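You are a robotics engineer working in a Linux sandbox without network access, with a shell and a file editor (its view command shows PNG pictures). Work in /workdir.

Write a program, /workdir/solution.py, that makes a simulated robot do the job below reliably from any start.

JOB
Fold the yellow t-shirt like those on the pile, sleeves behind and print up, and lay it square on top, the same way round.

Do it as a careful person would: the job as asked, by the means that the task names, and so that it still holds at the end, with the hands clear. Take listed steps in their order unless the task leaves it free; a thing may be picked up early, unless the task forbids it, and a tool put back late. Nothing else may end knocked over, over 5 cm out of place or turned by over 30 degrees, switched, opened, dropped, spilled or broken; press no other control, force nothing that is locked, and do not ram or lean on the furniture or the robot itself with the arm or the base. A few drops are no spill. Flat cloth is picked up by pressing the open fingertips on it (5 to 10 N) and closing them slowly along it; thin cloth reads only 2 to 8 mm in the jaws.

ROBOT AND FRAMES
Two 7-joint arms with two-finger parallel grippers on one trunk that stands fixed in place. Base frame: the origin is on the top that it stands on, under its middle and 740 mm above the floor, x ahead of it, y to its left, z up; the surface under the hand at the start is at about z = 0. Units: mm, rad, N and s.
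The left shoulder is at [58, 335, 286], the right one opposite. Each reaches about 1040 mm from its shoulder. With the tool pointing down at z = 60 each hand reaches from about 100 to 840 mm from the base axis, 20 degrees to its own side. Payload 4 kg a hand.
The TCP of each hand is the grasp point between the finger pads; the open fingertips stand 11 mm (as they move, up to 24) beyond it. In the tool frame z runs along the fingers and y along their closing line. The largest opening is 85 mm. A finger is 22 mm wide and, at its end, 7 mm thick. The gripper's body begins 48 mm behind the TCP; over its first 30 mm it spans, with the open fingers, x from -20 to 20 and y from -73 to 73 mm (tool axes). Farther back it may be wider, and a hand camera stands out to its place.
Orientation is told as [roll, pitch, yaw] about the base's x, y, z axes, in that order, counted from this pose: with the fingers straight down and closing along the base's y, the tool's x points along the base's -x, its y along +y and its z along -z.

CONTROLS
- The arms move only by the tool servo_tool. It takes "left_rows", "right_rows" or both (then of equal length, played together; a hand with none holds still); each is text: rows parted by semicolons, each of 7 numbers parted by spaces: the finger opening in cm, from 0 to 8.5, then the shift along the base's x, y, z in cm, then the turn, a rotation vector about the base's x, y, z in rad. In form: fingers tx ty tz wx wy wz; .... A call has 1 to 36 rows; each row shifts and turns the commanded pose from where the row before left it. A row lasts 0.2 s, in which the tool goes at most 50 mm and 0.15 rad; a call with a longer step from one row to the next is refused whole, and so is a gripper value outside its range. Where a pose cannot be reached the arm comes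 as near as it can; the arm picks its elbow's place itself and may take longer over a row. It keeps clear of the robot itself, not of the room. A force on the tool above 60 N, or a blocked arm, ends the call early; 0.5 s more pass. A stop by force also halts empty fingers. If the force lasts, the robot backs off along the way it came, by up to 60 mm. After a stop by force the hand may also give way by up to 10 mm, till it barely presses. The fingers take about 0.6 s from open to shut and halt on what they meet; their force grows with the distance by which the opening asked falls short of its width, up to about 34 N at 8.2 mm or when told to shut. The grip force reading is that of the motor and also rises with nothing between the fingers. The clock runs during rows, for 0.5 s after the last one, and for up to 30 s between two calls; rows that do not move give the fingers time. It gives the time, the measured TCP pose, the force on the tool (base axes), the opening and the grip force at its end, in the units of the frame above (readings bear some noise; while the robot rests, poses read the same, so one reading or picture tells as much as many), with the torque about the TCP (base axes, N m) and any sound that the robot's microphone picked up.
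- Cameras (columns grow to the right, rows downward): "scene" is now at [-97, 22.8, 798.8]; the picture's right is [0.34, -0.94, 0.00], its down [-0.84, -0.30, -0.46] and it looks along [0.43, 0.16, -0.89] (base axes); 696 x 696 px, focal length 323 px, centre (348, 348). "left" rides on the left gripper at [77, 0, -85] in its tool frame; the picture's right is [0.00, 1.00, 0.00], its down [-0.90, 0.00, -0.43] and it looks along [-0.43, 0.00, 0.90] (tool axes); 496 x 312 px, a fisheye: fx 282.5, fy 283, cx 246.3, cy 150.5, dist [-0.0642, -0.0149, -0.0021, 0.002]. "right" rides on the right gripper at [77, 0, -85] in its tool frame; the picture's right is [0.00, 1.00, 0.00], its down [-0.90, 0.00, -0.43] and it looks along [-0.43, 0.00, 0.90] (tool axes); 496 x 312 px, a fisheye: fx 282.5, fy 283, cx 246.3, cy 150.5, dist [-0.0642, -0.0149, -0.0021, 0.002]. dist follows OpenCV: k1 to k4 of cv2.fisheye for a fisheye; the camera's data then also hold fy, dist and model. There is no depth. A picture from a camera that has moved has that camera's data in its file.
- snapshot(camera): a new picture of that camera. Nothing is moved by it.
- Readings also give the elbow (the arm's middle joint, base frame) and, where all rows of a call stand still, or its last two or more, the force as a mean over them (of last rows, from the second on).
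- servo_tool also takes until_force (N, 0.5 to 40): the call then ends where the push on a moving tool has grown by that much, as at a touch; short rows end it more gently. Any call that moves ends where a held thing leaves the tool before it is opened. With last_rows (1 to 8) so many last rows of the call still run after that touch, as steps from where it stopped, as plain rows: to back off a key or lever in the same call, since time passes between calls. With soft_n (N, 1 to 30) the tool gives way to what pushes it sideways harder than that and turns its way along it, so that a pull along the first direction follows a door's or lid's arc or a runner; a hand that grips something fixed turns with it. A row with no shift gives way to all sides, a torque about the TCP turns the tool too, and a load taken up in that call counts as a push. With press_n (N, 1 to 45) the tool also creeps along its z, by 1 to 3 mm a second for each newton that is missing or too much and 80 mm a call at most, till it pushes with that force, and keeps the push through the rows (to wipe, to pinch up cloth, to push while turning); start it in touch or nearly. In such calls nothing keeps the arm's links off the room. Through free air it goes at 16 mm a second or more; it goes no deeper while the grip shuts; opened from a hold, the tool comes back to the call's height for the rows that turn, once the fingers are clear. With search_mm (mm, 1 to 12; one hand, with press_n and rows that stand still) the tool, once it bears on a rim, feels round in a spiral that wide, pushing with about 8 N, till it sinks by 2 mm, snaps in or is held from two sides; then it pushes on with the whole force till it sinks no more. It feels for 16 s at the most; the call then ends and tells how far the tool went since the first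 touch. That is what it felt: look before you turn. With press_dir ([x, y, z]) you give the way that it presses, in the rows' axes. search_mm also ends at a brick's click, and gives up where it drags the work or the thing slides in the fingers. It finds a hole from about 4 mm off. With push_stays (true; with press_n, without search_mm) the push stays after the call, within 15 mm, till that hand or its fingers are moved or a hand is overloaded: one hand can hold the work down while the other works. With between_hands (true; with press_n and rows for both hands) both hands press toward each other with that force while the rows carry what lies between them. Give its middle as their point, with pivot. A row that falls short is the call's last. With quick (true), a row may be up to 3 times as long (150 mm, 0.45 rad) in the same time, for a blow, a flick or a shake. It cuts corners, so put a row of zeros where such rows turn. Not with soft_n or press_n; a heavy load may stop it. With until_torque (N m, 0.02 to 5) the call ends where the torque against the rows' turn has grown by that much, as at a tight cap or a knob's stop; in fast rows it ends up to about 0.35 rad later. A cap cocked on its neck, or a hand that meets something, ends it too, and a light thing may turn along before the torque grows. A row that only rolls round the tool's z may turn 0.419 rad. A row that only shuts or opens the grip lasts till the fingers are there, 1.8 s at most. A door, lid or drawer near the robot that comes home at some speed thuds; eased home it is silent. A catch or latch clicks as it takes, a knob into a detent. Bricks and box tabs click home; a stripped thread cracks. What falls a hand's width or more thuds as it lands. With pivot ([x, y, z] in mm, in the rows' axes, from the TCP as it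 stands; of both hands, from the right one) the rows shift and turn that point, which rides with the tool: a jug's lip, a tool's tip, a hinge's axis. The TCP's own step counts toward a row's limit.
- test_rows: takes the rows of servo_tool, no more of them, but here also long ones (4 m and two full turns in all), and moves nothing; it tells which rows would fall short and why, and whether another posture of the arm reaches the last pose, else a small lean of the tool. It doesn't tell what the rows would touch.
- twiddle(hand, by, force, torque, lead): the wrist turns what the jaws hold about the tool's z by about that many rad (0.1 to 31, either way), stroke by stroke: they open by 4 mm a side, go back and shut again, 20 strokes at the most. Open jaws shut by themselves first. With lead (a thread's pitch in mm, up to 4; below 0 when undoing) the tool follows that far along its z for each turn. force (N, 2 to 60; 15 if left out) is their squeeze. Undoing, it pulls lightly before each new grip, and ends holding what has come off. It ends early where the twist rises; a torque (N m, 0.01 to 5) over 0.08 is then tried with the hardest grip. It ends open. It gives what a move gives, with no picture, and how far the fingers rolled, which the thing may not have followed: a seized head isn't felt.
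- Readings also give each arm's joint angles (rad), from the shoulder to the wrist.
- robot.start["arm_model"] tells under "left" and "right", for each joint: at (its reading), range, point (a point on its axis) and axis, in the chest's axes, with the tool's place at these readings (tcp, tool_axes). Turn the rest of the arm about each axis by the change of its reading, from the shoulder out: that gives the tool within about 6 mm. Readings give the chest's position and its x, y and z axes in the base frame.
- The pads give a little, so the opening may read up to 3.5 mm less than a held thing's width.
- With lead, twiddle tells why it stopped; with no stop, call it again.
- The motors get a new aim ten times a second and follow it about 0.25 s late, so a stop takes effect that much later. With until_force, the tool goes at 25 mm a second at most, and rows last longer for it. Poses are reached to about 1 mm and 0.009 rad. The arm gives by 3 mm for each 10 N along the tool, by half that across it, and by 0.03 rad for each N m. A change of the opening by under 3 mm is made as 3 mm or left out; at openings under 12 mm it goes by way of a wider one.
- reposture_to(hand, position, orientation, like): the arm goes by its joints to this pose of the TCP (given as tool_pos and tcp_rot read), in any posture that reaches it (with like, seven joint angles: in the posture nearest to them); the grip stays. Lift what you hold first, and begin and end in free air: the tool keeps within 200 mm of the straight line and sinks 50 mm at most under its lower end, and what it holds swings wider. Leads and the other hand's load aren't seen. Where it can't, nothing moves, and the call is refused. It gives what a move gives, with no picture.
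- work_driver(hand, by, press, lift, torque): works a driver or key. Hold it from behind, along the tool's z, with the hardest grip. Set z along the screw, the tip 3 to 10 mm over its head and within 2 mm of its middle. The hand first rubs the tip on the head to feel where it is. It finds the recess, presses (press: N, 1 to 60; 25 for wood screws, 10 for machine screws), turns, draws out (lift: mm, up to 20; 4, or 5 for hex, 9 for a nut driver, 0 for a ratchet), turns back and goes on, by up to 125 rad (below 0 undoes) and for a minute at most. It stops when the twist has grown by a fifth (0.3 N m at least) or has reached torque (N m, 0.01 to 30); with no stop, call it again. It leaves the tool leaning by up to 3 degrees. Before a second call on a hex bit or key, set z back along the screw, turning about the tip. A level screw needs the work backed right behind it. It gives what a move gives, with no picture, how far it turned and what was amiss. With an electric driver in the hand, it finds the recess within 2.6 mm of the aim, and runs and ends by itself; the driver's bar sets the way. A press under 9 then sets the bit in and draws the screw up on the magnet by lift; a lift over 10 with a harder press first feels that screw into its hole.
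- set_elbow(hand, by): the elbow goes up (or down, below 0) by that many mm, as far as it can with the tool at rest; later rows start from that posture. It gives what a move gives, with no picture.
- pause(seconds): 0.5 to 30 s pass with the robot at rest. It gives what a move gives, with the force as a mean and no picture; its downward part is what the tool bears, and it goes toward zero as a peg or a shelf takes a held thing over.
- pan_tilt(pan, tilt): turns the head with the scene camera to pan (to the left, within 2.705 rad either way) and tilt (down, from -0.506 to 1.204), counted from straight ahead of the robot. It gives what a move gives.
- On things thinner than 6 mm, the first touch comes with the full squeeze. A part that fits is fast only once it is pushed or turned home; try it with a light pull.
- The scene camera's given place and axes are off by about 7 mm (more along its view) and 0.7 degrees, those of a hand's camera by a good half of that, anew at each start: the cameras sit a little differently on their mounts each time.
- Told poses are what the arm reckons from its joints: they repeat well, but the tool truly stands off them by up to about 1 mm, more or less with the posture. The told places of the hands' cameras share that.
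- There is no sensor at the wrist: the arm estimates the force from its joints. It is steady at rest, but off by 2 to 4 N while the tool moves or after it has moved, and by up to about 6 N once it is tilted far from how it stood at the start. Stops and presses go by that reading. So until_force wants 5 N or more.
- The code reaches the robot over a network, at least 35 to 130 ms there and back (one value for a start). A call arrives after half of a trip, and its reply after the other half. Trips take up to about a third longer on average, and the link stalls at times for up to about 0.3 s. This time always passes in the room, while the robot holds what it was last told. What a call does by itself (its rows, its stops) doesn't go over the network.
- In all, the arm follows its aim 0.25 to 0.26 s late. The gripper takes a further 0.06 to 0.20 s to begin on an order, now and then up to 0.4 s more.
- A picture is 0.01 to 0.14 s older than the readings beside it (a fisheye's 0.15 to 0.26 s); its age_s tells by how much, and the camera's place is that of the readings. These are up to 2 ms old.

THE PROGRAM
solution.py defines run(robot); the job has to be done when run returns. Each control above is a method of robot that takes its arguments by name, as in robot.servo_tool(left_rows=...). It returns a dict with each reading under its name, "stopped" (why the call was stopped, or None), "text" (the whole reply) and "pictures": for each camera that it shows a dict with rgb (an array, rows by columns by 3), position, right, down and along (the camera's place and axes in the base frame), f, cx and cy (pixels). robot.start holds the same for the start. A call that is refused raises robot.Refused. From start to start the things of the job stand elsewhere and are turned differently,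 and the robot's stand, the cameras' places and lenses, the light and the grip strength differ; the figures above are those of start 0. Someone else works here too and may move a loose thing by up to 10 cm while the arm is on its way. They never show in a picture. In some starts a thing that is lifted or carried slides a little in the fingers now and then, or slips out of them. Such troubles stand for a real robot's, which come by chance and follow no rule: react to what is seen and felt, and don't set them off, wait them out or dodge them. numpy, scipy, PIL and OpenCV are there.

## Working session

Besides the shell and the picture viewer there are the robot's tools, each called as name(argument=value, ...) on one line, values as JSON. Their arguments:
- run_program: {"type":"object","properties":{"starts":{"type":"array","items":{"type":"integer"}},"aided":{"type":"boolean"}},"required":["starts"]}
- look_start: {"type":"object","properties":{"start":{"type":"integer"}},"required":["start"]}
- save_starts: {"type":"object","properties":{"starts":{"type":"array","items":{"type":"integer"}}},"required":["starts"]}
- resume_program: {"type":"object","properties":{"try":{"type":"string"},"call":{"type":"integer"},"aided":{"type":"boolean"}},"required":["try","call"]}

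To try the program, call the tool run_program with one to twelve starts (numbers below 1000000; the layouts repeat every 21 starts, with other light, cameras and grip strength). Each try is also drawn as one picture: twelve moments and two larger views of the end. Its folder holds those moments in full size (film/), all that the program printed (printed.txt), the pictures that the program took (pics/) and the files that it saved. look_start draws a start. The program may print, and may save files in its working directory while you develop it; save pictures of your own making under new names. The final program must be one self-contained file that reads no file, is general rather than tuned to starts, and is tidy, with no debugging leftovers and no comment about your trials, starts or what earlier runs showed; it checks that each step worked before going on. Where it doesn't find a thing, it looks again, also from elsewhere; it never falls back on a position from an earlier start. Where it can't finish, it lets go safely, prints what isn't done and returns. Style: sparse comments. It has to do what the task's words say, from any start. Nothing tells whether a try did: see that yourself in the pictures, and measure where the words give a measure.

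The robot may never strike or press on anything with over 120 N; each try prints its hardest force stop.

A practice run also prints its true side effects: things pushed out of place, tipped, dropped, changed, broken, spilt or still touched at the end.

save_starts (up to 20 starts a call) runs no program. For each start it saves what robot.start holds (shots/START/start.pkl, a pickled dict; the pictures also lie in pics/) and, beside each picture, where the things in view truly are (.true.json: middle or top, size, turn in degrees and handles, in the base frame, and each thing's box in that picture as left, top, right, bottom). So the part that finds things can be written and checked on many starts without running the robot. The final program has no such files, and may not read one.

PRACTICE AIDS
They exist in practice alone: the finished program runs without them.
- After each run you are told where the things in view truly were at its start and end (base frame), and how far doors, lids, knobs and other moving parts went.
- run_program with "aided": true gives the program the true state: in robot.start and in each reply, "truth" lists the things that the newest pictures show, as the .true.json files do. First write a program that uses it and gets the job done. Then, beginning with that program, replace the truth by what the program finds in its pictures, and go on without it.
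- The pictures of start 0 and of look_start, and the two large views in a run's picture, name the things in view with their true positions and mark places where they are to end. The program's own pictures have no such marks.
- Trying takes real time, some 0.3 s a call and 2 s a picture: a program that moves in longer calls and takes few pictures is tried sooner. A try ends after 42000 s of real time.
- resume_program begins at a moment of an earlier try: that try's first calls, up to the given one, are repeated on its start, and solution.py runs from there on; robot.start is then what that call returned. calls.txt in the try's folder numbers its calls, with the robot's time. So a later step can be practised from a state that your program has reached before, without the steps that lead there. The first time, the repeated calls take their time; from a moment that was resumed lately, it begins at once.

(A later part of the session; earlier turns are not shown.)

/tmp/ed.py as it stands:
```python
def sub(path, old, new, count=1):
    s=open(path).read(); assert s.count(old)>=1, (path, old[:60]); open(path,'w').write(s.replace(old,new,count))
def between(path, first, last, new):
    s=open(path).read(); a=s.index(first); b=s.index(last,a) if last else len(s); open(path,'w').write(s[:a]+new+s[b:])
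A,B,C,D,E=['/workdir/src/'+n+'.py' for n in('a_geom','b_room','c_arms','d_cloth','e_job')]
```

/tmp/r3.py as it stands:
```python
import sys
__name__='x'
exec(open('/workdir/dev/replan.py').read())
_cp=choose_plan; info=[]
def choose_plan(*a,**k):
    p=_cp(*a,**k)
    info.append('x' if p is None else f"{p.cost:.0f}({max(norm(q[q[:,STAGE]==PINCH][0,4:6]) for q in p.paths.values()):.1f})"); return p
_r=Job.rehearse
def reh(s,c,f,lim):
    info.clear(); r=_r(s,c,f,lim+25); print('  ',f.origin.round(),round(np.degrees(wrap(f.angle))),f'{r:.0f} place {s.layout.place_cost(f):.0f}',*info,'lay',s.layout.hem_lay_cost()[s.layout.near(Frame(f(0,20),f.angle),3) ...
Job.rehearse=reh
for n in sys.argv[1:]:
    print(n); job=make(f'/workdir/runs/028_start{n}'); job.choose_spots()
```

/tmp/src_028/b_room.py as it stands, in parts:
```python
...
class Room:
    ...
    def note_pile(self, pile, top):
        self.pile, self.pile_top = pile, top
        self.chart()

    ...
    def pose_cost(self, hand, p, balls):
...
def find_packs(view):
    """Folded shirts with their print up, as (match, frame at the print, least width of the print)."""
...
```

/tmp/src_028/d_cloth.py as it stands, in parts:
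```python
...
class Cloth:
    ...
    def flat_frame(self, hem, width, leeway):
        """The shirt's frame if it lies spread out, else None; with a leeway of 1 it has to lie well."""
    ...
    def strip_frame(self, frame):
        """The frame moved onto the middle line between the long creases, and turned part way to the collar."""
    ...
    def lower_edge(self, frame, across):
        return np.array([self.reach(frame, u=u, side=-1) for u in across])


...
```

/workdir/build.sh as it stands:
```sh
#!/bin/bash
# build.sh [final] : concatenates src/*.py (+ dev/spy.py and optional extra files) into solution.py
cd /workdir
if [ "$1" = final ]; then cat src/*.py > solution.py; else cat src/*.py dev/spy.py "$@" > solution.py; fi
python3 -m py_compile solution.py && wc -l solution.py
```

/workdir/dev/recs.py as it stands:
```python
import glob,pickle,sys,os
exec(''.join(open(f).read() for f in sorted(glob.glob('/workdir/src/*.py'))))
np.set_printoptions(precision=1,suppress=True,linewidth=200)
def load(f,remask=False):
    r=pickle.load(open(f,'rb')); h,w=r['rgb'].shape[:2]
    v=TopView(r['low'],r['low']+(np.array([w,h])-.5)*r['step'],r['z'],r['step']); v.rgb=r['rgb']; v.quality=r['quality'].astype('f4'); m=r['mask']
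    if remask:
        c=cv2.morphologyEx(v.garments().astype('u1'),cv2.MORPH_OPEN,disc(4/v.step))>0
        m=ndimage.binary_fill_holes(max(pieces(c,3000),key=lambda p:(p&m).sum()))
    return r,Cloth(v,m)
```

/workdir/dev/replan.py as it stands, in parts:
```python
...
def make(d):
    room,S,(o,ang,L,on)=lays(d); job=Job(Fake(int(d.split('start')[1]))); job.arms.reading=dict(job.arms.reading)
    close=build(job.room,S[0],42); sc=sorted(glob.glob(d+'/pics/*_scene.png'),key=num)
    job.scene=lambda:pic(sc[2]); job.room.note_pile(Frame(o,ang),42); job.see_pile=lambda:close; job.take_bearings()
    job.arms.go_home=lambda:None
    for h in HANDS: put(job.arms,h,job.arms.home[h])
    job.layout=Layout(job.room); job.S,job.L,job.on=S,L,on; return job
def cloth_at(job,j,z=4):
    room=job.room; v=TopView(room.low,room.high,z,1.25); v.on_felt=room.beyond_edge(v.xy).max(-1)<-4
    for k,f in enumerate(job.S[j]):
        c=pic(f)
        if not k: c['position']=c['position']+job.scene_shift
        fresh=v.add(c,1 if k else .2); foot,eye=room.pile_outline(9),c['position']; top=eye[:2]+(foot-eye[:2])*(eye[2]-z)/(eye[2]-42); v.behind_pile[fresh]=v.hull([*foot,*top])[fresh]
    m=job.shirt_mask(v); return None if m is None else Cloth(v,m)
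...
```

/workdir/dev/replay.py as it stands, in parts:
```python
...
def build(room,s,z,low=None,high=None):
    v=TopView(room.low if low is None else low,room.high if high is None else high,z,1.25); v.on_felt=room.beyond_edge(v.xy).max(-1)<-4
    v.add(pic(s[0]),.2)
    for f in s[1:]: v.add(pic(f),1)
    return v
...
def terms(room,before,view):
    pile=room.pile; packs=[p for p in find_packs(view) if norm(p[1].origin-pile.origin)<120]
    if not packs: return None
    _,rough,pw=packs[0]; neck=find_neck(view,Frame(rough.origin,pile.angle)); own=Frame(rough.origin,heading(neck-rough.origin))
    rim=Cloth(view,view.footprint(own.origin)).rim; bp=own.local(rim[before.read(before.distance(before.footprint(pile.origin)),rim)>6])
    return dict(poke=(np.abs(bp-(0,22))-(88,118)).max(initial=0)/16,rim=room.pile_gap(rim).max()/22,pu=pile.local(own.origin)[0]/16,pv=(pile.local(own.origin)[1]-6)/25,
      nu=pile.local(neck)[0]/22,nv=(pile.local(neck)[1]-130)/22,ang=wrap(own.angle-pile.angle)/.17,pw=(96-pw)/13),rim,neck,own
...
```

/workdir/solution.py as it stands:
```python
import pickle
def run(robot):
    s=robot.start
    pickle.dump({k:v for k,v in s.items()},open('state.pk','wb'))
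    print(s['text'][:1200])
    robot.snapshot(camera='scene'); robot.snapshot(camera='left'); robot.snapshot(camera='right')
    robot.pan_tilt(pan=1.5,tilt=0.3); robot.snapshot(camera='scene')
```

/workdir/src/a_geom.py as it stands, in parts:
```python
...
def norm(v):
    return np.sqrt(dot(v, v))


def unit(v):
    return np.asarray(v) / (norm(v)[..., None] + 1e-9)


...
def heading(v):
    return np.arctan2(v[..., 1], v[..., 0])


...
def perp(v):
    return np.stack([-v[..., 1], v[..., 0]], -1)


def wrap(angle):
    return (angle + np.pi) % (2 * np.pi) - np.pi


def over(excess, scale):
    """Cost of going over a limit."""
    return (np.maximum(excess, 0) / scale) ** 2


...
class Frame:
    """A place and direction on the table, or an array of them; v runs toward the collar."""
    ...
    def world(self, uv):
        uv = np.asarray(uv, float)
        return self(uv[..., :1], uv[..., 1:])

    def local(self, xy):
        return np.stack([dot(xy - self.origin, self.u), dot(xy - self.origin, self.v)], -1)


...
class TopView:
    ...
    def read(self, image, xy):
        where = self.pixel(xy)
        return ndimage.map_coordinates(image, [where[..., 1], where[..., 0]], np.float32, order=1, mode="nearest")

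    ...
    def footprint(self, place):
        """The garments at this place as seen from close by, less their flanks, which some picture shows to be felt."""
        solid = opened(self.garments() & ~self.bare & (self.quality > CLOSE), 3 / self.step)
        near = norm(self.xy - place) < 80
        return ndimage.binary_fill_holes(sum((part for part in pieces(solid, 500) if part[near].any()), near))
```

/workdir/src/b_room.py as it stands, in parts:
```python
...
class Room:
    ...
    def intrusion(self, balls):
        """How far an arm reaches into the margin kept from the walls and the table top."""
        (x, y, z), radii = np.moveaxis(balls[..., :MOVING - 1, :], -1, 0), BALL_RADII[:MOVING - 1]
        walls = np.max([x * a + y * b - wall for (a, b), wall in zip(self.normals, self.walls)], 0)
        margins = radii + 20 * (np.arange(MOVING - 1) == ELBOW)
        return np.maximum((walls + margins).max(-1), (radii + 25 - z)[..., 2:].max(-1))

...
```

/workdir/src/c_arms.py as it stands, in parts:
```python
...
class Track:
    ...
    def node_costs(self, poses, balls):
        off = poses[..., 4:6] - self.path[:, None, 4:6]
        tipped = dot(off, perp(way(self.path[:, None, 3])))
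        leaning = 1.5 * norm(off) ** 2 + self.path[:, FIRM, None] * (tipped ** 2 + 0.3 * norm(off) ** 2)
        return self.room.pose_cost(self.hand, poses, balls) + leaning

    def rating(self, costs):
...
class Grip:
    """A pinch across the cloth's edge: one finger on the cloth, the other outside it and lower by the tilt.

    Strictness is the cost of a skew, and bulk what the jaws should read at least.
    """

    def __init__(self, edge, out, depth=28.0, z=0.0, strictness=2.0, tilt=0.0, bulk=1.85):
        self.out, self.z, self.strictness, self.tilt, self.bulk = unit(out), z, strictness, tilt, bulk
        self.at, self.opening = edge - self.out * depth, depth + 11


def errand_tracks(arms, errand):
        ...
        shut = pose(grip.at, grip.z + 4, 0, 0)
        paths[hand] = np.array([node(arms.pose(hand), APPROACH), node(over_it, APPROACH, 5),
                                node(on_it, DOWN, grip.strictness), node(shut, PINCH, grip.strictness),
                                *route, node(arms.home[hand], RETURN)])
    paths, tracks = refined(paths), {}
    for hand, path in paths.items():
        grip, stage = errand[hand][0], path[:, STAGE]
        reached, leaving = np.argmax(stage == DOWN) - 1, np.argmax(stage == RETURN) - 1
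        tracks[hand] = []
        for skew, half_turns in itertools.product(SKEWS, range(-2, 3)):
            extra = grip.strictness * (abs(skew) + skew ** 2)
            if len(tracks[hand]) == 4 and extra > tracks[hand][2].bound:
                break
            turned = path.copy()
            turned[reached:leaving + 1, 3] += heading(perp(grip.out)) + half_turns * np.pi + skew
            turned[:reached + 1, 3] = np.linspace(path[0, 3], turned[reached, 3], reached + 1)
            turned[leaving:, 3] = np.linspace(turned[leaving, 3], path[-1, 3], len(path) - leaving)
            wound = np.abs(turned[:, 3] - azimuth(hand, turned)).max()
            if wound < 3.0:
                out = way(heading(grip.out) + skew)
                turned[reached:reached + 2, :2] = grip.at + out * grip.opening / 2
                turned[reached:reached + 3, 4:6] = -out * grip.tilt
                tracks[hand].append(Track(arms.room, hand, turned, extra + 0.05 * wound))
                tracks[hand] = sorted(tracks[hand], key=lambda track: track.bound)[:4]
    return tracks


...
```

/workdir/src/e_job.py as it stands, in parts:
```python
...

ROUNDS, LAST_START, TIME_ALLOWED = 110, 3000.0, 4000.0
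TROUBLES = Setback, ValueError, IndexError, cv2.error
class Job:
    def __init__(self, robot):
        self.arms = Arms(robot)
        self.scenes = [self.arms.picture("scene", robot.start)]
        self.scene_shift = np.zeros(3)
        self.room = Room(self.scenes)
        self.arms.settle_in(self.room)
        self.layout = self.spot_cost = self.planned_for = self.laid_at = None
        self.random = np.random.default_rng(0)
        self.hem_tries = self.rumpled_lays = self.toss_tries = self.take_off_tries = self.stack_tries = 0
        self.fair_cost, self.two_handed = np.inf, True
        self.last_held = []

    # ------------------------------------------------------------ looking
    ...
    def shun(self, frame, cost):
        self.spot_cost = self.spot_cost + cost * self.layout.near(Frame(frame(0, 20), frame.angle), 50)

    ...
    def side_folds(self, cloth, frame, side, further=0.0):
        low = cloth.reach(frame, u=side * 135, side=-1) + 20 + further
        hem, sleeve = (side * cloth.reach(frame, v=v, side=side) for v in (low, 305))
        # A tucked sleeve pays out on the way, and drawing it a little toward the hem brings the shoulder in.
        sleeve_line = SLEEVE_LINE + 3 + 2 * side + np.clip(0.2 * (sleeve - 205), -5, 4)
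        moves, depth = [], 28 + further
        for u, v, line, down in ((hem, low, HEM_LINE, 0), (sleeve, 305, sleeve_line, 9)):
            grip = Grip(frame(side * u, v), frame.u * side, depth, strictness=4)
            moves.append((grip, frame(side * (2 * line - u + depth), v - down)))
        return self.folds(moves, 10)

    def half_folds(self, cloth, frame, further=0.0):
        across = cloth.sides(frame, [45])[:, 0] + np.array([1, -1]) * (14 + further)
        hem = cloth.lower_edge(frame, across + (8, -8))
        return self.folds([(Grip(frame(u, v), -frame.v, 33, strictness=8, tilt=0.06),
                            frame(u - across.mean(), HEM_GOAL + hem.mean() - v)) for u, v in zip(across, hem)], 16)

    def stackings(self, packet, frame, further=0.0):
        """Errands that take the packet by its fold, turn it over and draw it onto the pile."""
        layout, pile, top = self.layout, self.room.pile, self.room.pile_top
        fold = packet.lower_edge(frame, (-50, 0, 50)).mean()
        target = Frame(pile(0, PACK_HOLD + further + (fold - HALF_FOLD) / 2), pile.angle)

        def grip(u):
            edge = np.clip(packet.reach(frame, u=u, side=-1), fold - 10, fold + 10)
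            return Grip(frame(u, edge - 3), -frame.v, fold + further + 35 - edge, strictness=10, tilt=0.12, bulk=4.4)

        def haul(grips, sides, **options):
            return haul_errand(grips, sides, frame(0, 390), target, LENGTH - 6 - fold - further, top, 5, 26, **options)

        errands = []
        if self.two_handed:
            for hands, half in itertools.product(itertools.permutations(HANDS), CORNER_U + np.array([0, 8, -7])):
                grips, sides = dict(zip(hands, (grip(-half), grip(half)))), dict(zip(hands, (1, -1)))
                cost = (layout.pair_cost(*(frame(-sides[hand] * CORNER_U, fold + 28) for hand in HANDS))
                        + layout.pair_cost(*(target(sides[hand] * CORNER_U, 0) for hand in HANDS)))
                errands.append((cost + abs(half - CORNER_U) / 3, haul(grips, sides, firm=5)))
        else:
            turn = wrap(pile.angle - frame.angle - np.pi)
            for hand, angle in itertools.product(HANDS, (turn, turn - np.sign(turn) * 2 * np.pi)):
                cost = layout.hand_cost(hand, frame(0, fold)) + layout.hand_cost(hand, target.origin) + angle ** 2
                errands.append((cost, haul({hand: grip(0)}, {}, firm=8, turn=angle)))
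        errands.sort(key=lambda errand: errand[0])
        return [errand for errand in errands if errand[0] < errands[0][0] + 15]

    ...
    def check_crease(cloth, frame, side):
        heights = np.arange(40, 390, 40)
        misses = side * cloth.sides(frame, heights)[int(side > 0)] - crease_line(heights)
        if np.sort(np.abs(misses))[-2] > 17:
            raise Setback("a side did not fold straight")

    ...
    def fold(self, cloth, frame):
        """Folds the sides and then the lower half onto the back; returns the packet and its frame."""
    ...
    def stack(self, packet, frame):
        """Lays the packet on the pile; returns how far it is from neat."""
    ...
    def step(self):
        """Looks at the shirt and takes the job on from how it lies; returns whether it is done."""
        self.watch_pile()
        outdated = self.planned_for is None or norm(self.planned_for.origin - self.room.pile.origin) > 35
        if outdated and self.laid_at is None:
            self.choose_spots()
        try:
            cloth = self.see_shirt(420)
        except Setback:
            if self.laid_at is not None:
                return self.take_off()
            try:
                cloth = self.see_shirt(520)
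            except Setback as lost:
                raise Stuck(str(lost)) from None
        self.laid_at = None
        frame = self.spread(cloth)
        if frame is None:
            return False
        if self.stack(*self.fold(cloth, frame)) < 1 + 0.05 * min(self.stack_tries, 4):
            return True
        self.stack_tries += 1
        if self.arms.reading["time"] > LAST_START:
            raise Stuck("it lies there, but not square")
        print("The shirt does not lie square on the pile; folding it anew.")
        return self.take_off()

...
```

View /workdir/v/a.png

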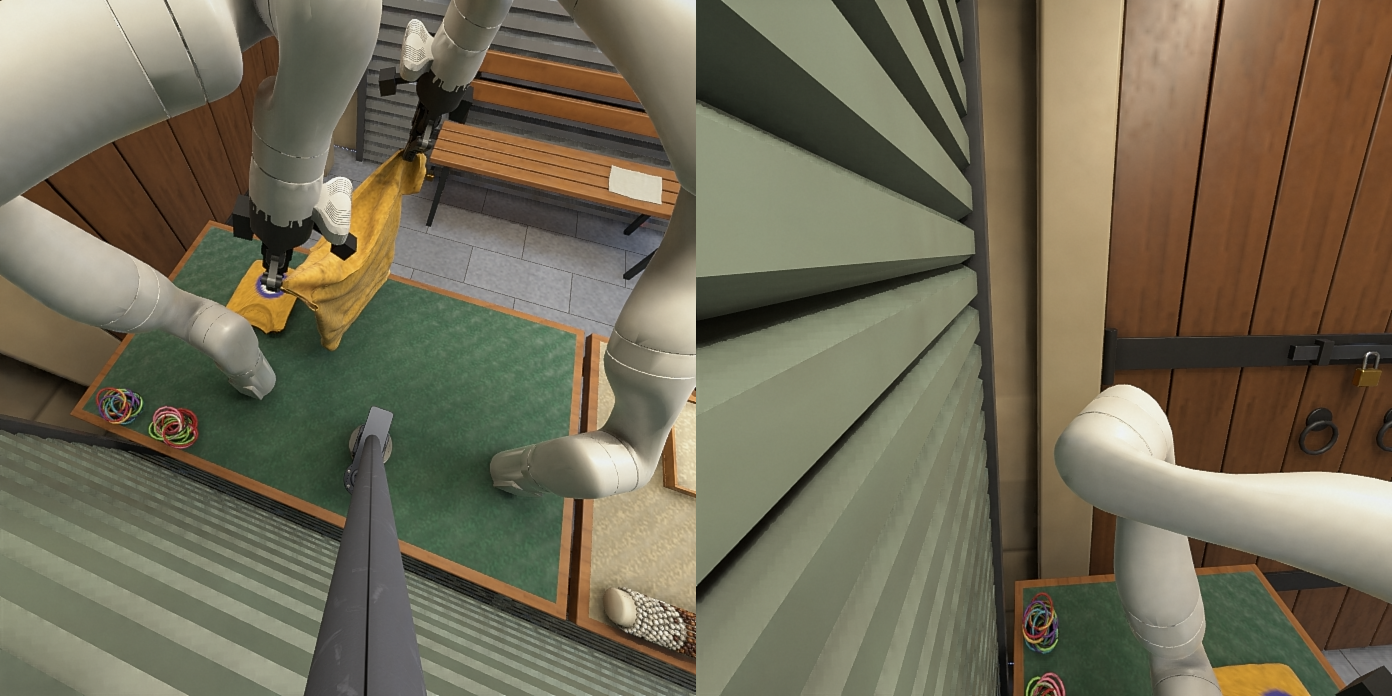

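```bash
cd /workdir; ./build.sh final; cat > /tmp/r9.py <<'EOF'
import sys
__name__='x'
exec(open('/workdir/dev/replan.py').read())
for n in sys.argv[1:]:
    d=glob.glob(f'/workdir/runs/028_start{n}')[-1]; job=make(d); room=job.room; o=room.pile.origin
    for i in job.L[:3]:
        try:
            for b in(5,6):
                c=cloth_at(job,i-b); h=c.hem(); F=h and c.flat_frame(*h,3)
                if F: break
            c2=cloth_at(job,i-3); F=c2.strip_frame(F); pk=cloth_at(job,i-2,10)
        except Exception as e: print('skip',e); continue
        before=build(room,job.S[i-1],42,o-280,o+280); room.note_pile([p for p in find_packs(before) if norm(p[1].origin-o)<160][0][1],42)
        t,rim,neck,own=terms(room,before,build(room,job.S[i],62,o-280,o+280)); plan=choose_plan(job.arms,job.stackings(pk,F),5); P=room.pile; s=''
        if plan is None: continue
        for h,p in plan.paths.items():
            g=plan.errand[h][0]; st=p[:,STAGE]; k=np.flatnonzero(st==PINCH)[0]; e=np.flatnonzero(st==CARRY)[-1]; sk=(p[k,3]-heading(perp(g.out))+np.pi/2)%np.pi-np.pi/2
            s+=f" | u{P.local(p[e,:2])[0]:4.0f} v{P.local(p[e,:2])[1]:4.0f} sk{sk:5.2f} l {p[k,4:6]@F.u:4.1f} {p[k,4:6]@F.v:4.1f} e {p[e,4:6]@P.u:4.1f} {p[e,4:6]@P.v:4.1f}"
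        print(n,f"c{plan.cost:3.0f} turn{np.degrees(wrap(P.angle-F.angle-np.pi)):5.0f} fold {pk.lower_edge(F,(-50,0,50)).mean():.0f}",s,'=> print',P.local(own.origin).round(),'neck',(P.local(neck)-(0,130)).round(),f"poke {t['poke']:.1f}")
EOF
export OMP_NUM_THREADS=1 OPENBLAS_NUM_THREADS=1; (python3 /tmp/r9.py 1000 1001 1002 1004 1005 1006 1007 > /tmp/o1 2>&1 &  python3 /tmp/r9.py 1008 1009 1010 1011 1003 > /tmp/o2 2>&1; wait); cat /tmp/o1 /tmp/o2
```

```text
1808 solution.py
1000 c  4 turn   17 fold 219  | u -57 v -36 sk 0.00 l -0.1  0.1 e  0.0 -0.4 | u  53 v -48 sk 0.00 l  0.2  0.1 e -0.4 -0.0 => print [10.  7.] neck [11.  3.] poke 0.4
1000 c  4 turn   17 fold 224  | u -57 v -33 sk 0.00 l -0.1  0.1 e  0.0 -0.4 | u  53 v -45 sk 0.00 l  0.2  0.1 e -0.4 -0.0 => print [6. 7.] neck [8. 3.] poke 0.5
1000 c  5 turn   16 fold 218  | u -57 v -36 sk 0.00 l -0.1  0.1 e  0.0 -0.4 | u  54 v -48 sk 0.00 l  0.2  0.1 e -0.4 -0.0 => print [13.  9.] neck [22.  6.] poke 0.8
1001 c  4 turn   33 fold 222  | u  73 v -47 sk 0.00 l -0.2  0.1 e -0.1  0.0 | u -59 v -46 sk 0.00 l -0.4  0.1 e  0.1 -0.0 => print [ 0. -6.] neck [-8. -9.] poke 0.5
1002 c  5 turn  108 fold 203  | u  56 v -53 sk 0.00 l  0.2  0.1 e -0.5 -0.1 | u -53 v -56 sk 0.00 l -0.2  0.1 e  0.0  0.0 => print [14. -3.] neck [ 2. -4.] poke 0.0
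1004 c  5 turn  -50 fold 217  | u  52 v -46 sk 0.00 l  0.3  0.1 e -0.4 -0.1 | u -57 v -50 sk 0.00 l -0.1  0.1 e  0.1  0.0 => print [-17.   1.] neck [-8.  1.] poke 1.2
1004 c 13 turn   60 fold 213  | u  68 v -54 sk 0.35 l -0.3  0.2 e -0.4  0.0 | u -51 v -51 sk 0.00 l -0.6  0.1 e  0.0  0.0 => print [-1.  5.] neck [-1.  2.] poke 0.9
1005 c  4 turn   75 fold 206  | u  53 v -55 sk 0.00 l  0.2  0.1 e -0.2 -0.0 | u -55 v -55 sk 0.00 l -0.2  0.1 e  0.1  0.0 => print [-7.  6.] neck [-5.  5.] poke 0.3
1006 c  7 turn  -22 fold 205  | u -60 v -51 sk 0.00 l  0.0  0.1 e  0.1 -0.2 | u  60 v -53 sk 0.00 l  0.0  0.1 e -0.3 -0.0 => print [ 4. -4.] neck [ 5. -6.] poke 0.3
1007 c 11 turn   32 fold 203  | u -52 v -41 sk 0.00 l -0.3  0.1 e  0.1 -0.5 | u  53 v -55 sk-0.35 l  0.2  0.2 e -0.4 -0.1 => print [-4. 10.] neck [-9.  8.] poke 0.8
1008 c  9 turn  -55 fold 204  | u  63 v -54 sk 0.00 l  0.2  0.1 e -0.4 -0.0 | u -65 v -56 sk 0.00 l -0.1  0.1 e  0.0  0.0 => print [-18.  -4.] neck [-19. -10.] poke 1.6
1008 c 11 turn  -56 fold 214  | u  53 v -51 sk 0.00 l  0.7  0.1 e -0.6  0.0 | u -57 v -51 sk 0.00 l -0.1  0.1 e  0.2  0.0 => print [-14.  -5.] neck [-10.  -8.] poke 0.6
1008 c  8 turn   39 fold 223  | u  63 v -45 sk 0.00 l -0.1  0.1 e -0.4 -0.0 | u -51 v -47 sk 0.00 l -0.5  0.1 e  0.0  0.0 => print [  8. -12.] neck [ 12. -17.] poke 0.7
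1009 c  4 turn    6 fold 214  | u -65 v -51 sk 0.00 l -0.1  0.1 e -0.1  0.1 | u  66 v -51 sk 0.00 l  0.1  0.1 e -0.3  0.0 => print [-5. 18.] neck [-6. 16.] poke 0.0
1010 c  8 turn  -51 fold 227  | u -61 v -37 sk 0.00 l -0.4  0.1 e  0.1 -0.2 | u  75 v -46 sk 0.35 l -0.2  0.2 e -0.1 -0.0 => print [6. 7.] neck [24.  2.] poke 2.3
1010 c 10 turn   38 fold 223  | u -53 v -40 sk 0.00 l -0.2  0.1 e  0.1 -0.2 | u  54 v -39 sk-0.35 l  0.2  0.2 e -0.4 -0.3 => print [-18.  17.] neck [-22.  15.] poke 0.8
1011 c 15 turn -140 fold 210  | u  65 v -53 sk 0.00 l  0.1  0.1 e -0.2  0.3 | u -62 v -34 sk-0.35 l -0.3  0.0 e -0.6 -0.6 => print [-1. -4.] neck [-11. -10.] poke 1.4
skip 'NoneType' object has no attribute 'local'
1011 c 23 turn -141 fold 211  | u  59 v -53 sk 0.00 l  0.5  0.1 e -0.2  0.3 | u -62 v -34 sk-0.35 l -0.3  0.0 e -0.6 -0.6 => print [-5.  2.] neck [ 7. -0.] poke 2.5
1003 c 19 turn  -72 fold 212  | u -52 v -35 sk 0.35 l -0.6  0.3 e  0.0 -0.6 | u  64 v -48 sk 0.00 l -0.1  0.1 e -0.1 -0.1 => print [-13.  15.] neck [-5. 12.] poke 1.4
1003 c 14 turn  -69 fold 223  | u -51 v -31 sk 0.00 l -0.5  0.1 e -0.1 -0.5 | u  67 v -44 sk 0.35 l -0.2  0.2 e -0.4 -0.1 => print [-8. 19.] neck [ 9. 11.] poke 2.1
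1003 c 12 turn  -69 fold 223  | u -61 v -27 sk 0.00 l -0.2  0.1 e -0.2 -0.6 | u  71 v -35 sk 0.00 l -0.1  0.1 e -0.5 -0.3 => print [ 6. 15.] neck [29.  9.] poke 3.1
```

```bash
cd /workdir && cat > /tmp/e30.py <<'EOF'
exec(open('/tmp/ed.py').read())
sub(A, 'near = norm(self.xy - place) < 80', 'near = norm(self.xy - place) < 62')
sub(B, 'margins = radii + 20 * (', 'margins = radii + 42 * (')
sub(C, '''        leaning = 1.5 * norm(off) ** 2 + self.path[:, FIRM, None] * (tipped ** 2 + 0.3 * norm(off) ** 2)
        return self.room.pose_cost(self.hand, poses, balls) + leaning
''', '''        twist = tipped ** 2 + 0.3 * norm(off) ** 2 + over(norm(off) - 0.8, 0.3)
        return self.room.pose_cost(self.hand, poses, balls) + 1.5 * norm(off) ** 2 + self.path[:, FIRM, None] * twist
''')
sub(C, '''    Strictness is the cost of a skew, and bulk what the jaws should read at least.
    """

    def __init__(self, edge, out, depth=28.0, z=0.0, strictness=2.0, tilt=0.0, bulk=1.85):
        self.out, self.z, self.strictness, self.tilt, self.bulk = unit(out), z, strictness, tilt, bulk
        self.at, self.opening = edge - self.out * depth, depth + 11
''', '''    Strictness is the cost of a skew, overrun how much further skewed jaws take a fold,
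    and bulk what the jaws should read at least.
    """

    def __init__(self, edge, out, depth=28.0, z=0.0, strictness=2.0, overrun=0.0, tilt=0.0, bulk=1.85):
        self.out, self.z, self.tilt, self.bulk = unit(out), z, tilt, bulk
        self.strictness, self.overrun = strictness, overrun
        self.at, self.opening = edge - self.out * depth, depth + 11
''')
sub(C, '''        tracks[hand] = []
        for skew, half_turns in itertools.product(SKEWS, range(-2, 3)):
            extra = grip.strictness * (abs(skew) + skew ** 2)
''', '''        carried = np.cumsum(stage == CARRY) / (stage == CARRY).sum() * (stage < RETURN)
        tracks[hand] = []
        for skew, half_turns in itertools.product(SKEWS, range(-2, 3)):
            overrun = grip.overrun * min((skew / 0.75) ** 2, 1)
            extra = grip.strictness * (abs(skew) + skew ** 2) + overrun / 7
''')
sub(C, '''                turned[reached:reached + 3, 4:6] = -out * grip.tilt
''', '''                turned[reached:reached + 3, 4:6] = -out * grip.tilt
                turned[:, :2] += carried[:, None] * grip.out * overrun
''')
sub(E, 'depth, strictness=4)', 'depth, strictness=4, overrun=30)')
sub(E, '33, strictness=8, tilt=0.06)', '33, strictness=8, overrun=24, tilt=0.06)')
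sub(E, 'if np.sort(np.abs(misses))[-2] > 17:', 'if np.sort(np.abs(misses - 4 * (heights < HALF_FOLD) * (misses > 0)))[-2] > 17:')
sub(E, 'ROUNDS, LAST_START, TIME_ALLOWED = 110, 3000.0, 4000.0', 'ROUNDS, LAST_START, TIME_ALLOWED = 125, 3600.0, 4600.0')
sub(E, '''        self.last_held = []
''', '''        self.last_held, self.drift = [], np.zeros(2)
''')
sub(E, '''target = Frame(pile(0, PACK_HOLD + further + (fold - HALF_FOLD) / 2), pile.angle)''', '''target = Frame(pile.world((0, PACK_HOLD + further + (fold - HALF_FOLD) / 2) - self.drift), pile.angle)''')
sub(E, '''        if self.stack(*self.fold(cloth, frame)) < 1 + 0.05 * min(self.stack_tries, 4):
            return True
        self.stack_tries += 1
''', '''        # Should this attempt fail, the next is rather made at another spot, and aimed against the drift of this one.
        self.shun(frame, 8)
        if self.stack(*self.fold(cloth, frame)) < 1 + 0.05 * min(self.stack_tries, 4):
            return True
        self.drift += np.clip(self.room.pile.local(self.laid_at(0, 40)) - (0, 44), -18, 18) * (0.35, 0.6)
        self.stack_tries += 1
''')
EOF
python3 /tmp/e30.py; awk 'length>120 {print FILENAME": "FNR}' src/*.py; for n in 1002 1010 1011; do echo; echo $n; awk '{d=$2-p; p=$2; c=substr($4,1,2); if(c=="sn"){ if(k>9 && k<22) print "[" a "-" $1 "] " s; s=""; k=0; a=$1} else if(c=="te") s=s "t "; else if(c=="re") s=s "r "; else {s=s sprintf("%.1f ",d); k++}}' runs/028_start$n/calls.txt; done
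```

```text
1002
[125-143] 3.9 t 4.2 1.2 2.6 1.2 2.6 3.8 6.2 0.8 2.2 1.4 2.7 1.8 7.0 r r 
[146-159] 3.2 t 4.0 1.1 2.6 3.7 4.4 1.5 1.4 2.2 2.0 1.6 
[177-191] 2.7 t 4.0 1.7 2.6 1.2 2.6 3.0 2.6 4.7 1.8 1.6 r 
[208-221] 3.8 t 3.8 2.0 2.6 1.2 2.6 3.0 2.5 3.7 2.3 3.1 
[240-254] 2.6 t 2.2 1.8 2.6 1.9 2.6 3.0 3.1 3.4 1.7 3.8 r 
[291-305] 3.8 t 4.0 1.0 2.6 2.0 2.6 3.0 3.2 4.3 2.4 3.9 r 
[356-369] 2.5 t 5.4 1.7 3.1 3.6 8.0 1.2 3.8 1.8 3.1 r 

1010
[185-203] 4.2 t t t t t 3.0 1.7 2.6 1.3 2.6 3.2 4.9 3.4 1.8 4.3 r 
[225-244] 2.4 t t t t t t t 4.8 1.3 2.6 3.5 0.8 3.8 4.6 2.7 3.8 r 
[249-262] 2.7 t 2.2 1.7 2.6 1.3 3.2 3.7 3.0 3.2 1.6 4.2 
[265-278] 3.4 t 3.0 1.7 2.6 3.8 5.5 2.2 5.6 2.4 3.2 r 
[283-295] 3.5 t 3.6 1.8 2.6 3.1 0.8 3.8 4.0 2.3 4.2 
[300-313] 3.7 t 3.4 1.8 3.1 3.1 6.4 1.7 5.9 2.4 3.2 r 
[352-373] 1.8 t t 3.2 1.2 2.6 4.3 3.5 2.4 1.2 3.0 2.1 6.9 0.8 2.0 1.4 1.4 2.1 1.3 1.0 
[506-518] 1.8 t 3.8 1.8 2.6 3.8 0.8 2.9 4.4 2.4 3.0 
[700-718] 3.1 t t t 3.4 0.9 2.6 3.8 3.4 2.5 1.2 2.1 3.3 3.6 1.8 3.2 r 
[796-809] 4.1 t 3.8 1.1 2.6 3.8 1.5 4.2 5.1 2.7 3.6 r 
[830-843] 2.4 t 4.0 2.2 2.7 3.1 1.0 3.8 4.0 2.7 3.4 r 
[869-882] 2.9 t 2.2 1.1 2.6 3.8 0.8 3.2 3.9 2.4 3.6 r 
[903-918] 2.8 t 4.0 1.9 2.6 1.2 2.6 4.3 1.6 2.9 4.6 2.8 3.7 r 
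[923-935] 2.9 t 4.0 1.8 2.5 3.2 0.9 3.0 4.6 2.3 3.0 
[940-952] 2.9 t 4.2 1.1 2.6 3.2 0.8 3.0 4.6 1.6 3.2 
[1049-1063] 4.1 r t 3.0 1.7 2.6 3.7 0.8 4.2 3.4 1.8 5.3 r 

1011
[65-80] 2.7 t 3.4 2.0 3.1 1.9 2.7 1.3 2.7 3.8 3.2 4.8 2.3 3.0 
[277-291] 2.9 t 4.3 1.1 2.7 1.4 2.6 3.8 4.2 6.0 2.4 2.7 r 
[386-399] 2.1 t 2.8 1.8 3.2 1.2 2.7 3.2 2.6 4.6 2.6 4.4 
[582-595] 2.3 t 3.0 1.1 3.1 2.0 2.7 3.7 3.1 4.2 2.8 4.2 
[598-611] 2.7 t 3.8 1.0 2.7 1.2 2.6 1.4 2.7 1.2 2.6 3.9 
[614-627] 2.7 t 4.8 1.8 2.7 1.4 4.0 3.0 1.6 2.3 1.8 1.6 
[733-746] 2.0 t 2.1 1.2 3.2 2.0 2.7 3.8 3.0 4.5 2.6 3.8 
[828-844] 3.4 r t 3.0 1.4 2.6 1.3 2.6 3.3 4.6 3.7 1.8 2.8 r r 
[936-950] 3.6 r t 3.3 1.0 3.4 1.4 3.1 3.1 3.2 4.3 2.6 3.7 
[968-981] 3.1 t 4.5 1.2 2.6 1.3 2.6 3.8 2.8 4.2 1.8 5.0 
```

```bash
cd /workdir && cat > /tmp/e31.py <<'EOF'
exec(open('/tmp/ed.py').read())
sub(E, 'if np.sort(np.abs(misses - 4 * (heights < HALF_FOLD) * (misses > 0)))[-2] > 17:', 'if ((misses < -17) | (misses > np.where(heights < HALF_FOLD, 21, 17))).sum() > 1:')
EOF
python3 /tmp/e31.py; export OMP_NUM_THREADS=1 OPENBLAS_NUM_THREADS=1; (python3 /tmp/r3.py 1003 1005 1008 > /tmp/o1 2>&1 &  python3 /tmp/r3.py 1010 1011 1004 > /tmp/o2 2>&1; wait); cat /tmp/o1 /tmp/o2 | grep -v " inf "
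```

```text
1003
   [377. 385.] -105 63 place 4 36(1.1) 22(0.5) 1(0.4) 0(0.1) lay 4.0
   [292. 446.] -90 68 place 4 35(0.8) 26(0.6) 2(0.6) 1(0.1) lay 6.0
   [397. 485.] -105 76 place 3 27(0.7) 34(0.5) 10(0.2) 2(0.3) lay 5.0
   [466. 320.] -135 69 place 14 17(0.3) 18(0.5) 15(0.3) 4(0.3) lay 4.0
   [466. -28.] 135 48 place 15 5(0.4) 20(0.4) 3(0.3) 5(0.1) lay 5.0
   [509.  76.] 150 50 place 14 7(0.7) 23(0.3) 4(0.2) 2(0.2) lay 17.0
   [397.   7.] 105 41 place 7 5(0.1) 20(0.4) 4(0.3) 5(0.5) lay 6.0
   [267. -13.] 75 63 place 15 7(0.1) 23(0.4) 5(0.3) 13(0.6) lay 4.0
   [531. 181.] 165 49 place 7 17(0.8) 17(0.3) 6(0.5) 3(0.2) lay 36.0
1005
   [ 91. -72.] -30 22 place 2 11(0.5) 5(0.5) 2(0.3) 2(0.0) lay 6.0
   [ 158. -219.] 60 20 place 3 2(0.5) 6(0.2) 2(0.2) 7(0.4) lay 2.0
   [108.  -2.] 0 36 place 5 27(0.1) 4(0.3) 0(0.0) 0(0.0) lay 6.0
   [158. 195.] -60 22 place 4 4(0.5) 4(0.3) 8(0.6) 1(0.2) lay 3.0
   [ 223. -141.] 75 31 place 5 9(0.1) 6(0.2) 0(0.1) 11(0.5) lay 3.0
   [223. 117.] -75 37 place 6 7(0.2) 6(0.3) 18(0.6) 1(0.1) lay 4.0
   [131.  28.] -30 35 place 9 21(0.8) 4(0.3) 0(0.2) 1(0.1) lay 6.0
   [ 108. -102.] 0 46 place 5 32(0.4) 7(0.3) 1(0.4) 2(0.1) lay 9.0
   [178. -25.] -60 33 place 7 4(0.3) 6(0.6) 16(0.6) 1(0.1) lay 5.0
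   [ 353. -181.] 105 41 place 7 2(0.2) 13(0.2) 0(0.0) 19(0.6) lay 3.0
   [353. 177.] -105 33 place 7 2(0.2) 4(0.2) 19(0.6) 0(0.0) lay 3.0
   [243. 257.] -75 27 place 14 2(0.4) 4(0.3) 6(0.5) 1(0.1) lay 2.0
   [ 288. -262.] 90 38 place 7 3(0.4) 10(0.2) 1(0.1) 17(0.6) lay 4.0
   [128.  98.] 0 53 place 15 32(0.4) 4(0.3) 1(0.1) 1(0.2) lay 8.0
1008
   [105. -21.] -15 25 place 2 13(0.1) 9(0.4) 0(0.0) 0(0.0) lay 5.0
   [105.  29.] 15 31 place 2 12(0.1) 6(0.3) 0(0.0) 10(0.0) lay 5.0
   [ 154. -223.] 60 30 place 2 4(0.5) 12(0.3) 2(0.2) 10(0.4) lay 2.0
   [154. 211.] -60 29 place 3 4(0.5) 7(0.2) 14(0.5) 1(0.2) lay 2.0
   [130. -52.] -45 36 place 4 3(0.4) 16(0.6) 11(0.4) 1(0.1) lay 5.0
   [ 239. -165.] 75 23 place 6 4(0.1) 7(0.3) 2(0.1) 4(0.4) lay 3.0
   [239. 153.] -75 29 place 7 8(0.1) 7(0.2) 6(0.4) 0(0.1) lay 3.0
   [125.  79.] -15 39 place 6 24(1.0) 6(0.3) 1(0.1) 2(0.4) lay 7.0
   [239. 273.] -75 25 place 7 6(0.4) 7(0.2) 4(0.5) 1(0.1) lay 2.0
   [ 239. -285.] 75 37 place 6 8(0.4) 15(0.3) 3(0.1) 5(0.5) lay 3.0
   [349. 173.] -105 40 place 7 2(0.2) 8(0.2) 22(0.6) 0(0.0) lay 3.0
   [ 349. -325.] 105 40 place 5 6(0.1) 21(0.4) 1(0.0) 8(0.7) lay 4.0
1010
   [402. 471.] -105 51 place 3 27(0.8) 12(0.3) 8(0.5) 0(0.0) lay 5.0
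   [296. 492.] -90 84 place 3 29(0.6) 47(0.2) 3(0.4) 1(0.0) lay 6.0
   [486. 409.] -120 62 place 20 27(0.8) 3(0.4) 5(0.6) 6(0.6) lay 5.0
   [534.  82.] 150 34 place 13 7(0.3) 9(0.3) 4(0.4) 1(0.1) lay 8.0
   [576. 207.] 165 46 place 7 13(0.8) 10(0.3) 13(0.9) 3(0.2) lay 12.0
   [577. 332.] -180 35 place 4 7(0.6) 9(0.3) 14(0.9) 2(0.2) lay 18.0
   [534. 342.] -150 65 place 24 25(0.4) 9(0.4) 6(0.6) 1(0.1) lay 15.0
   [491. 178.] 135 39 place 8 5(0.2) 11(0.3) 13(0.6) 2(0.5) lay 13.0
1011
   [232. 121.] -75 36 place 1 4(0.2) 14(0.2) 15(0.5) 2(0.2) lay 3.0
   [120.  12.] -30 59 place 17 21(0.3) 15(0.3) 1(0.2) 5(0.1) lay 4.0
   [ 144. -252.] 45 52 place 11 16(0.6) 21(0.6) 2(0.4) 2(0.4) lay 3.0
   [203.  76.] -45 58 place 25 4(0.2) 15(0.2) 1(0.3) 13(0.7) lay 3.0
   [323. 141.] -105 36 place 4 10(0.3) 17(0.3) 5(0.1) 1(0.3) lay 7.0
   [ 388. -255.] 120 65 place 18 16(0.4) 26(0.2) 4(0.4) 2(0.3) lay 5.0
   [428.  99.] -120 68 place 17 24(0.6) 16(0.2) 10(0.1) 1(0.3) lay 5.0
   [ 537. -163.] 165 43 place 9 5(0.2) 12(0.5) 2(0.1) 15(0.8) lay 5.0
1004
   [105. -25.] -15 20 place 3 12(0.1) 4(0.3) 0(0.0) 0(0.0) lay 6.0
   [ 154. -207.] 60 27 place 2 5(0.5) 3(0.2) 1(0.2) 16(0.4) lay 2.0
   [130. -56.] -45 21 place 5 5(0.4) 5(0.6) 5(0.3) 1(0.1) lay 6.0
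   [219. 209.] -75 25 place 5 5(0.1) 4(0.3) 10(0.3) 1(0.1) lay 2.0
   [ 239. -149.] 75 28 place 9 6(0.3) 5(0.3) 0(0.1) 8(0.4) lay 3.0
   [239. 109.] -75 37 place 9 3(0.1) 4(0.4) 19(0.5) 1(0.0) lay 3.0
   [ 239. -269.] 75 25 place 6 5(0.4) 7(0.2) 2(0.1) 5(0.5) lay 2.0
   [125.  75.] -15 36 place 8 24(1.0) 2(0.3) 1(0.1) 1(0.4) lay 7.0
   [ 349. -169.] 105 37 place 4 2(0.2) 11(0.2) 0(0.0) 19(0.6) lay 3.0
   [ 124. -130.] 0 46 place 8 30(0.5) 5(0.3) 2(0.4) 1(0.1) lay 11.0
   [349. 169.] -105 39 place 8 2(0.2) 8(0.4) 20(0.6) 0(0.0) lay 3.0
   [ 349. -329.] 105 40 place 5 8(0.1) 13(0.3) 1(0.0) 13(0.4) lay 4.0
```

```bash
cd /workdir && ls && cat build.sh && wc -l src/*.py && diff -r src /tmp/src_028 | head -200
```

```text
__pycache__
build.sh
dev
pics
runs
sheet.py
shots
solution.py
src
start0
tv.py
v
#!/bin/bash
# build.sh [final] : concatenates src/*.py (+ dev/spy.py and optional extra files) into solution.py
cd /workdir
if [ "$1" = final ]; then cat src/*.py > solution.py; else cat src/*.py dev/spy.py "$@" > solution.py; fi
python3 -m py_compile solution.py && wc -l solution.py
  394 src/a_geom.py
  153 src/b_room.py
  521 src/c_arms.py
  226 src/d_cloth.py
  522 src/e_job.py
 1816 total
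diff -r src/a_geom.py /tmp/src_028/a_geom.py
231d230
< CLOSE = 0.2
334c333
<         self.bare |= (quality > CLOSE) & (chroma(cv2.blur(rgb, (3, 3)))[0] < FELT[0] / 2)
---
>         self.bare |= (quality > 0.2) & (chroma(cv2.blur(rgb, (3, 3)))[0] < FELT[0] / 2)
391,393c390,392
<         """The garments at this place as seen from close by, less their flanks, which some picture shows to be felt."""
<         solid = opened(self.garments() & ~self.bare & (self.quality > CLOSE), 3 / self.step)
<         near = norm(self.xy - place) < 62
---
>         """The garments at this place, less their flanks, which some picture shows to be felt."""
>         solid = opened(self.garments() & ~self.bare, 3 / self.step)
>         near = norm(self.xy - place) < 80
diff -r src/b_room.py /tmp/src_028/b_room.py
97c97
<         margins = radii + 42 * (np.arange(MOVING - 1) == ELBOW)
---
>         margins = radii + 20 * (np.arange(MOVING - 1) == ELBOW)
diff -r src/c_arms.py /tmp/src_028/c_arms.py
66,67c66,67
<         twist = tipped ** 2 + 0.3 * norm(off) ** 2 + over(norm(off) - 0.8, 0.3)
<         return self.room.pose_cost(self.hand, poses, balls) + 1.5 * norm(off) ** 2 + self.path[:, FIRM, None] * twist
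---
>         leaning = 1.5 * norm(off) ** 2 + self.path[:, FIRM, None] * (tipped ** 2 + 0.3 * norm(off) ** 2)
>         return self.room.pose_cost(self.hand, poses, balls) + leaning
358,359c358
<     Strictness is the cost of a skew, overrun how much further skewed jaws take a fold,
<     and bulk what the jaws should read at least.
---
>     Strictness is the cost of a skew, and bulk what the jaws should read at least.
362,364c361,362
<     def __init__(self, edge, out, depth=28.0, z=0.0, strictness=2.0, overrun=0.0, tilt=0.0, bulk=1.85):
<         self.out, self.z, self.tilt, self.bulk = unit(out), z, tilt, bulk
<         self.strictness, self.overrun = strictness, overrun
---
>     def __init__(self, edge, out, depth=28.0, z=0.0, strictness=2.0, tilt=0.0, bulk=1.85):
>         self.out, self.z, self.strictness, self.tilt, self.bulk = unit(out), z, strictness, tilt, bulk
382d379
<         carried = np.cumsum(stage == CARRY) / (stage == CARRY).sum() * (stage < RETURN)
385,386c382
<             overrun = grip.overrun * min((skew / 0.75) ** 2, 1)
<             extra = grip.strictness * (abs(skew) + skew ** 2) + overrun / 7
---
>             extra = grip.strictness * (abs(skew) + skew ** 2)
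398d393
<                 turned[:, :2] += carried[:, None] * grip.out * overrun
diff -r src/e_job.py /tmp/src_028/e_job.py
5c5
< ROUNDS, LAST_START, TIME_ALLOWED = 125, 3600.0, 4600.0
---
> ROUNDS, LAST_START, TIME_ALLOWED = 110, 3000.0, 4000.0
20c20
<         self.last_held, self.drift = [], np.zeros(2)
---
>         self.last_held = []
153c153
<         weight = ((close.quality > CLOSE) & (far.quality > 0))[::2, ::2].astype(np.float32)
---
>         weight = ((close.quality > 0.2) & (far.quality > 0))[::2, ::2].astype(np.float32)
291c291
<             grip = Grip(frame(side * u, v), frame.u * side, depth, strictness=4, overrun=30)
---
>             grip = Grip(frame(side * u, v), frame.u * side, depth, strictness=4)
298c298
<         return self.folds([(Grip(frame(u, v), -frame.v, 33, strictness=8, overrun=24, tilt=0.06),
---
>         return self.folds([(Grip(frame(u, v), -frame.v, 33, strictness=8, tilt=0.06),
305c305
<         target = Frame(pile.world((0, PACK_HOLD + further + (fold - HALF_FOLD) / 2) - self.drift), pile.angle)
---
>         target = Frame(pile(0, PACK_HOLD + further + (fold - HALF_FOLD) / 2), pile.angle)
365c365
<         if ((misses < -17) | (misses > np.where(heights < HALF_FOLD, 21, 17))).sum() > 1:
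---
>         if np.sort(np.abs(misses))[-2] > 17:
486,487d485
<         # Should this attempt fail, the next is rather made at another spot, and aimed against the drift of this one.
<         self.shun(frame, 8)
490d487
<         self.drift += np.clip(self.room.pile.local(self.laid_at(0, 40)) - (0, 44), -18, 18) * (0.35, 0.6)
```

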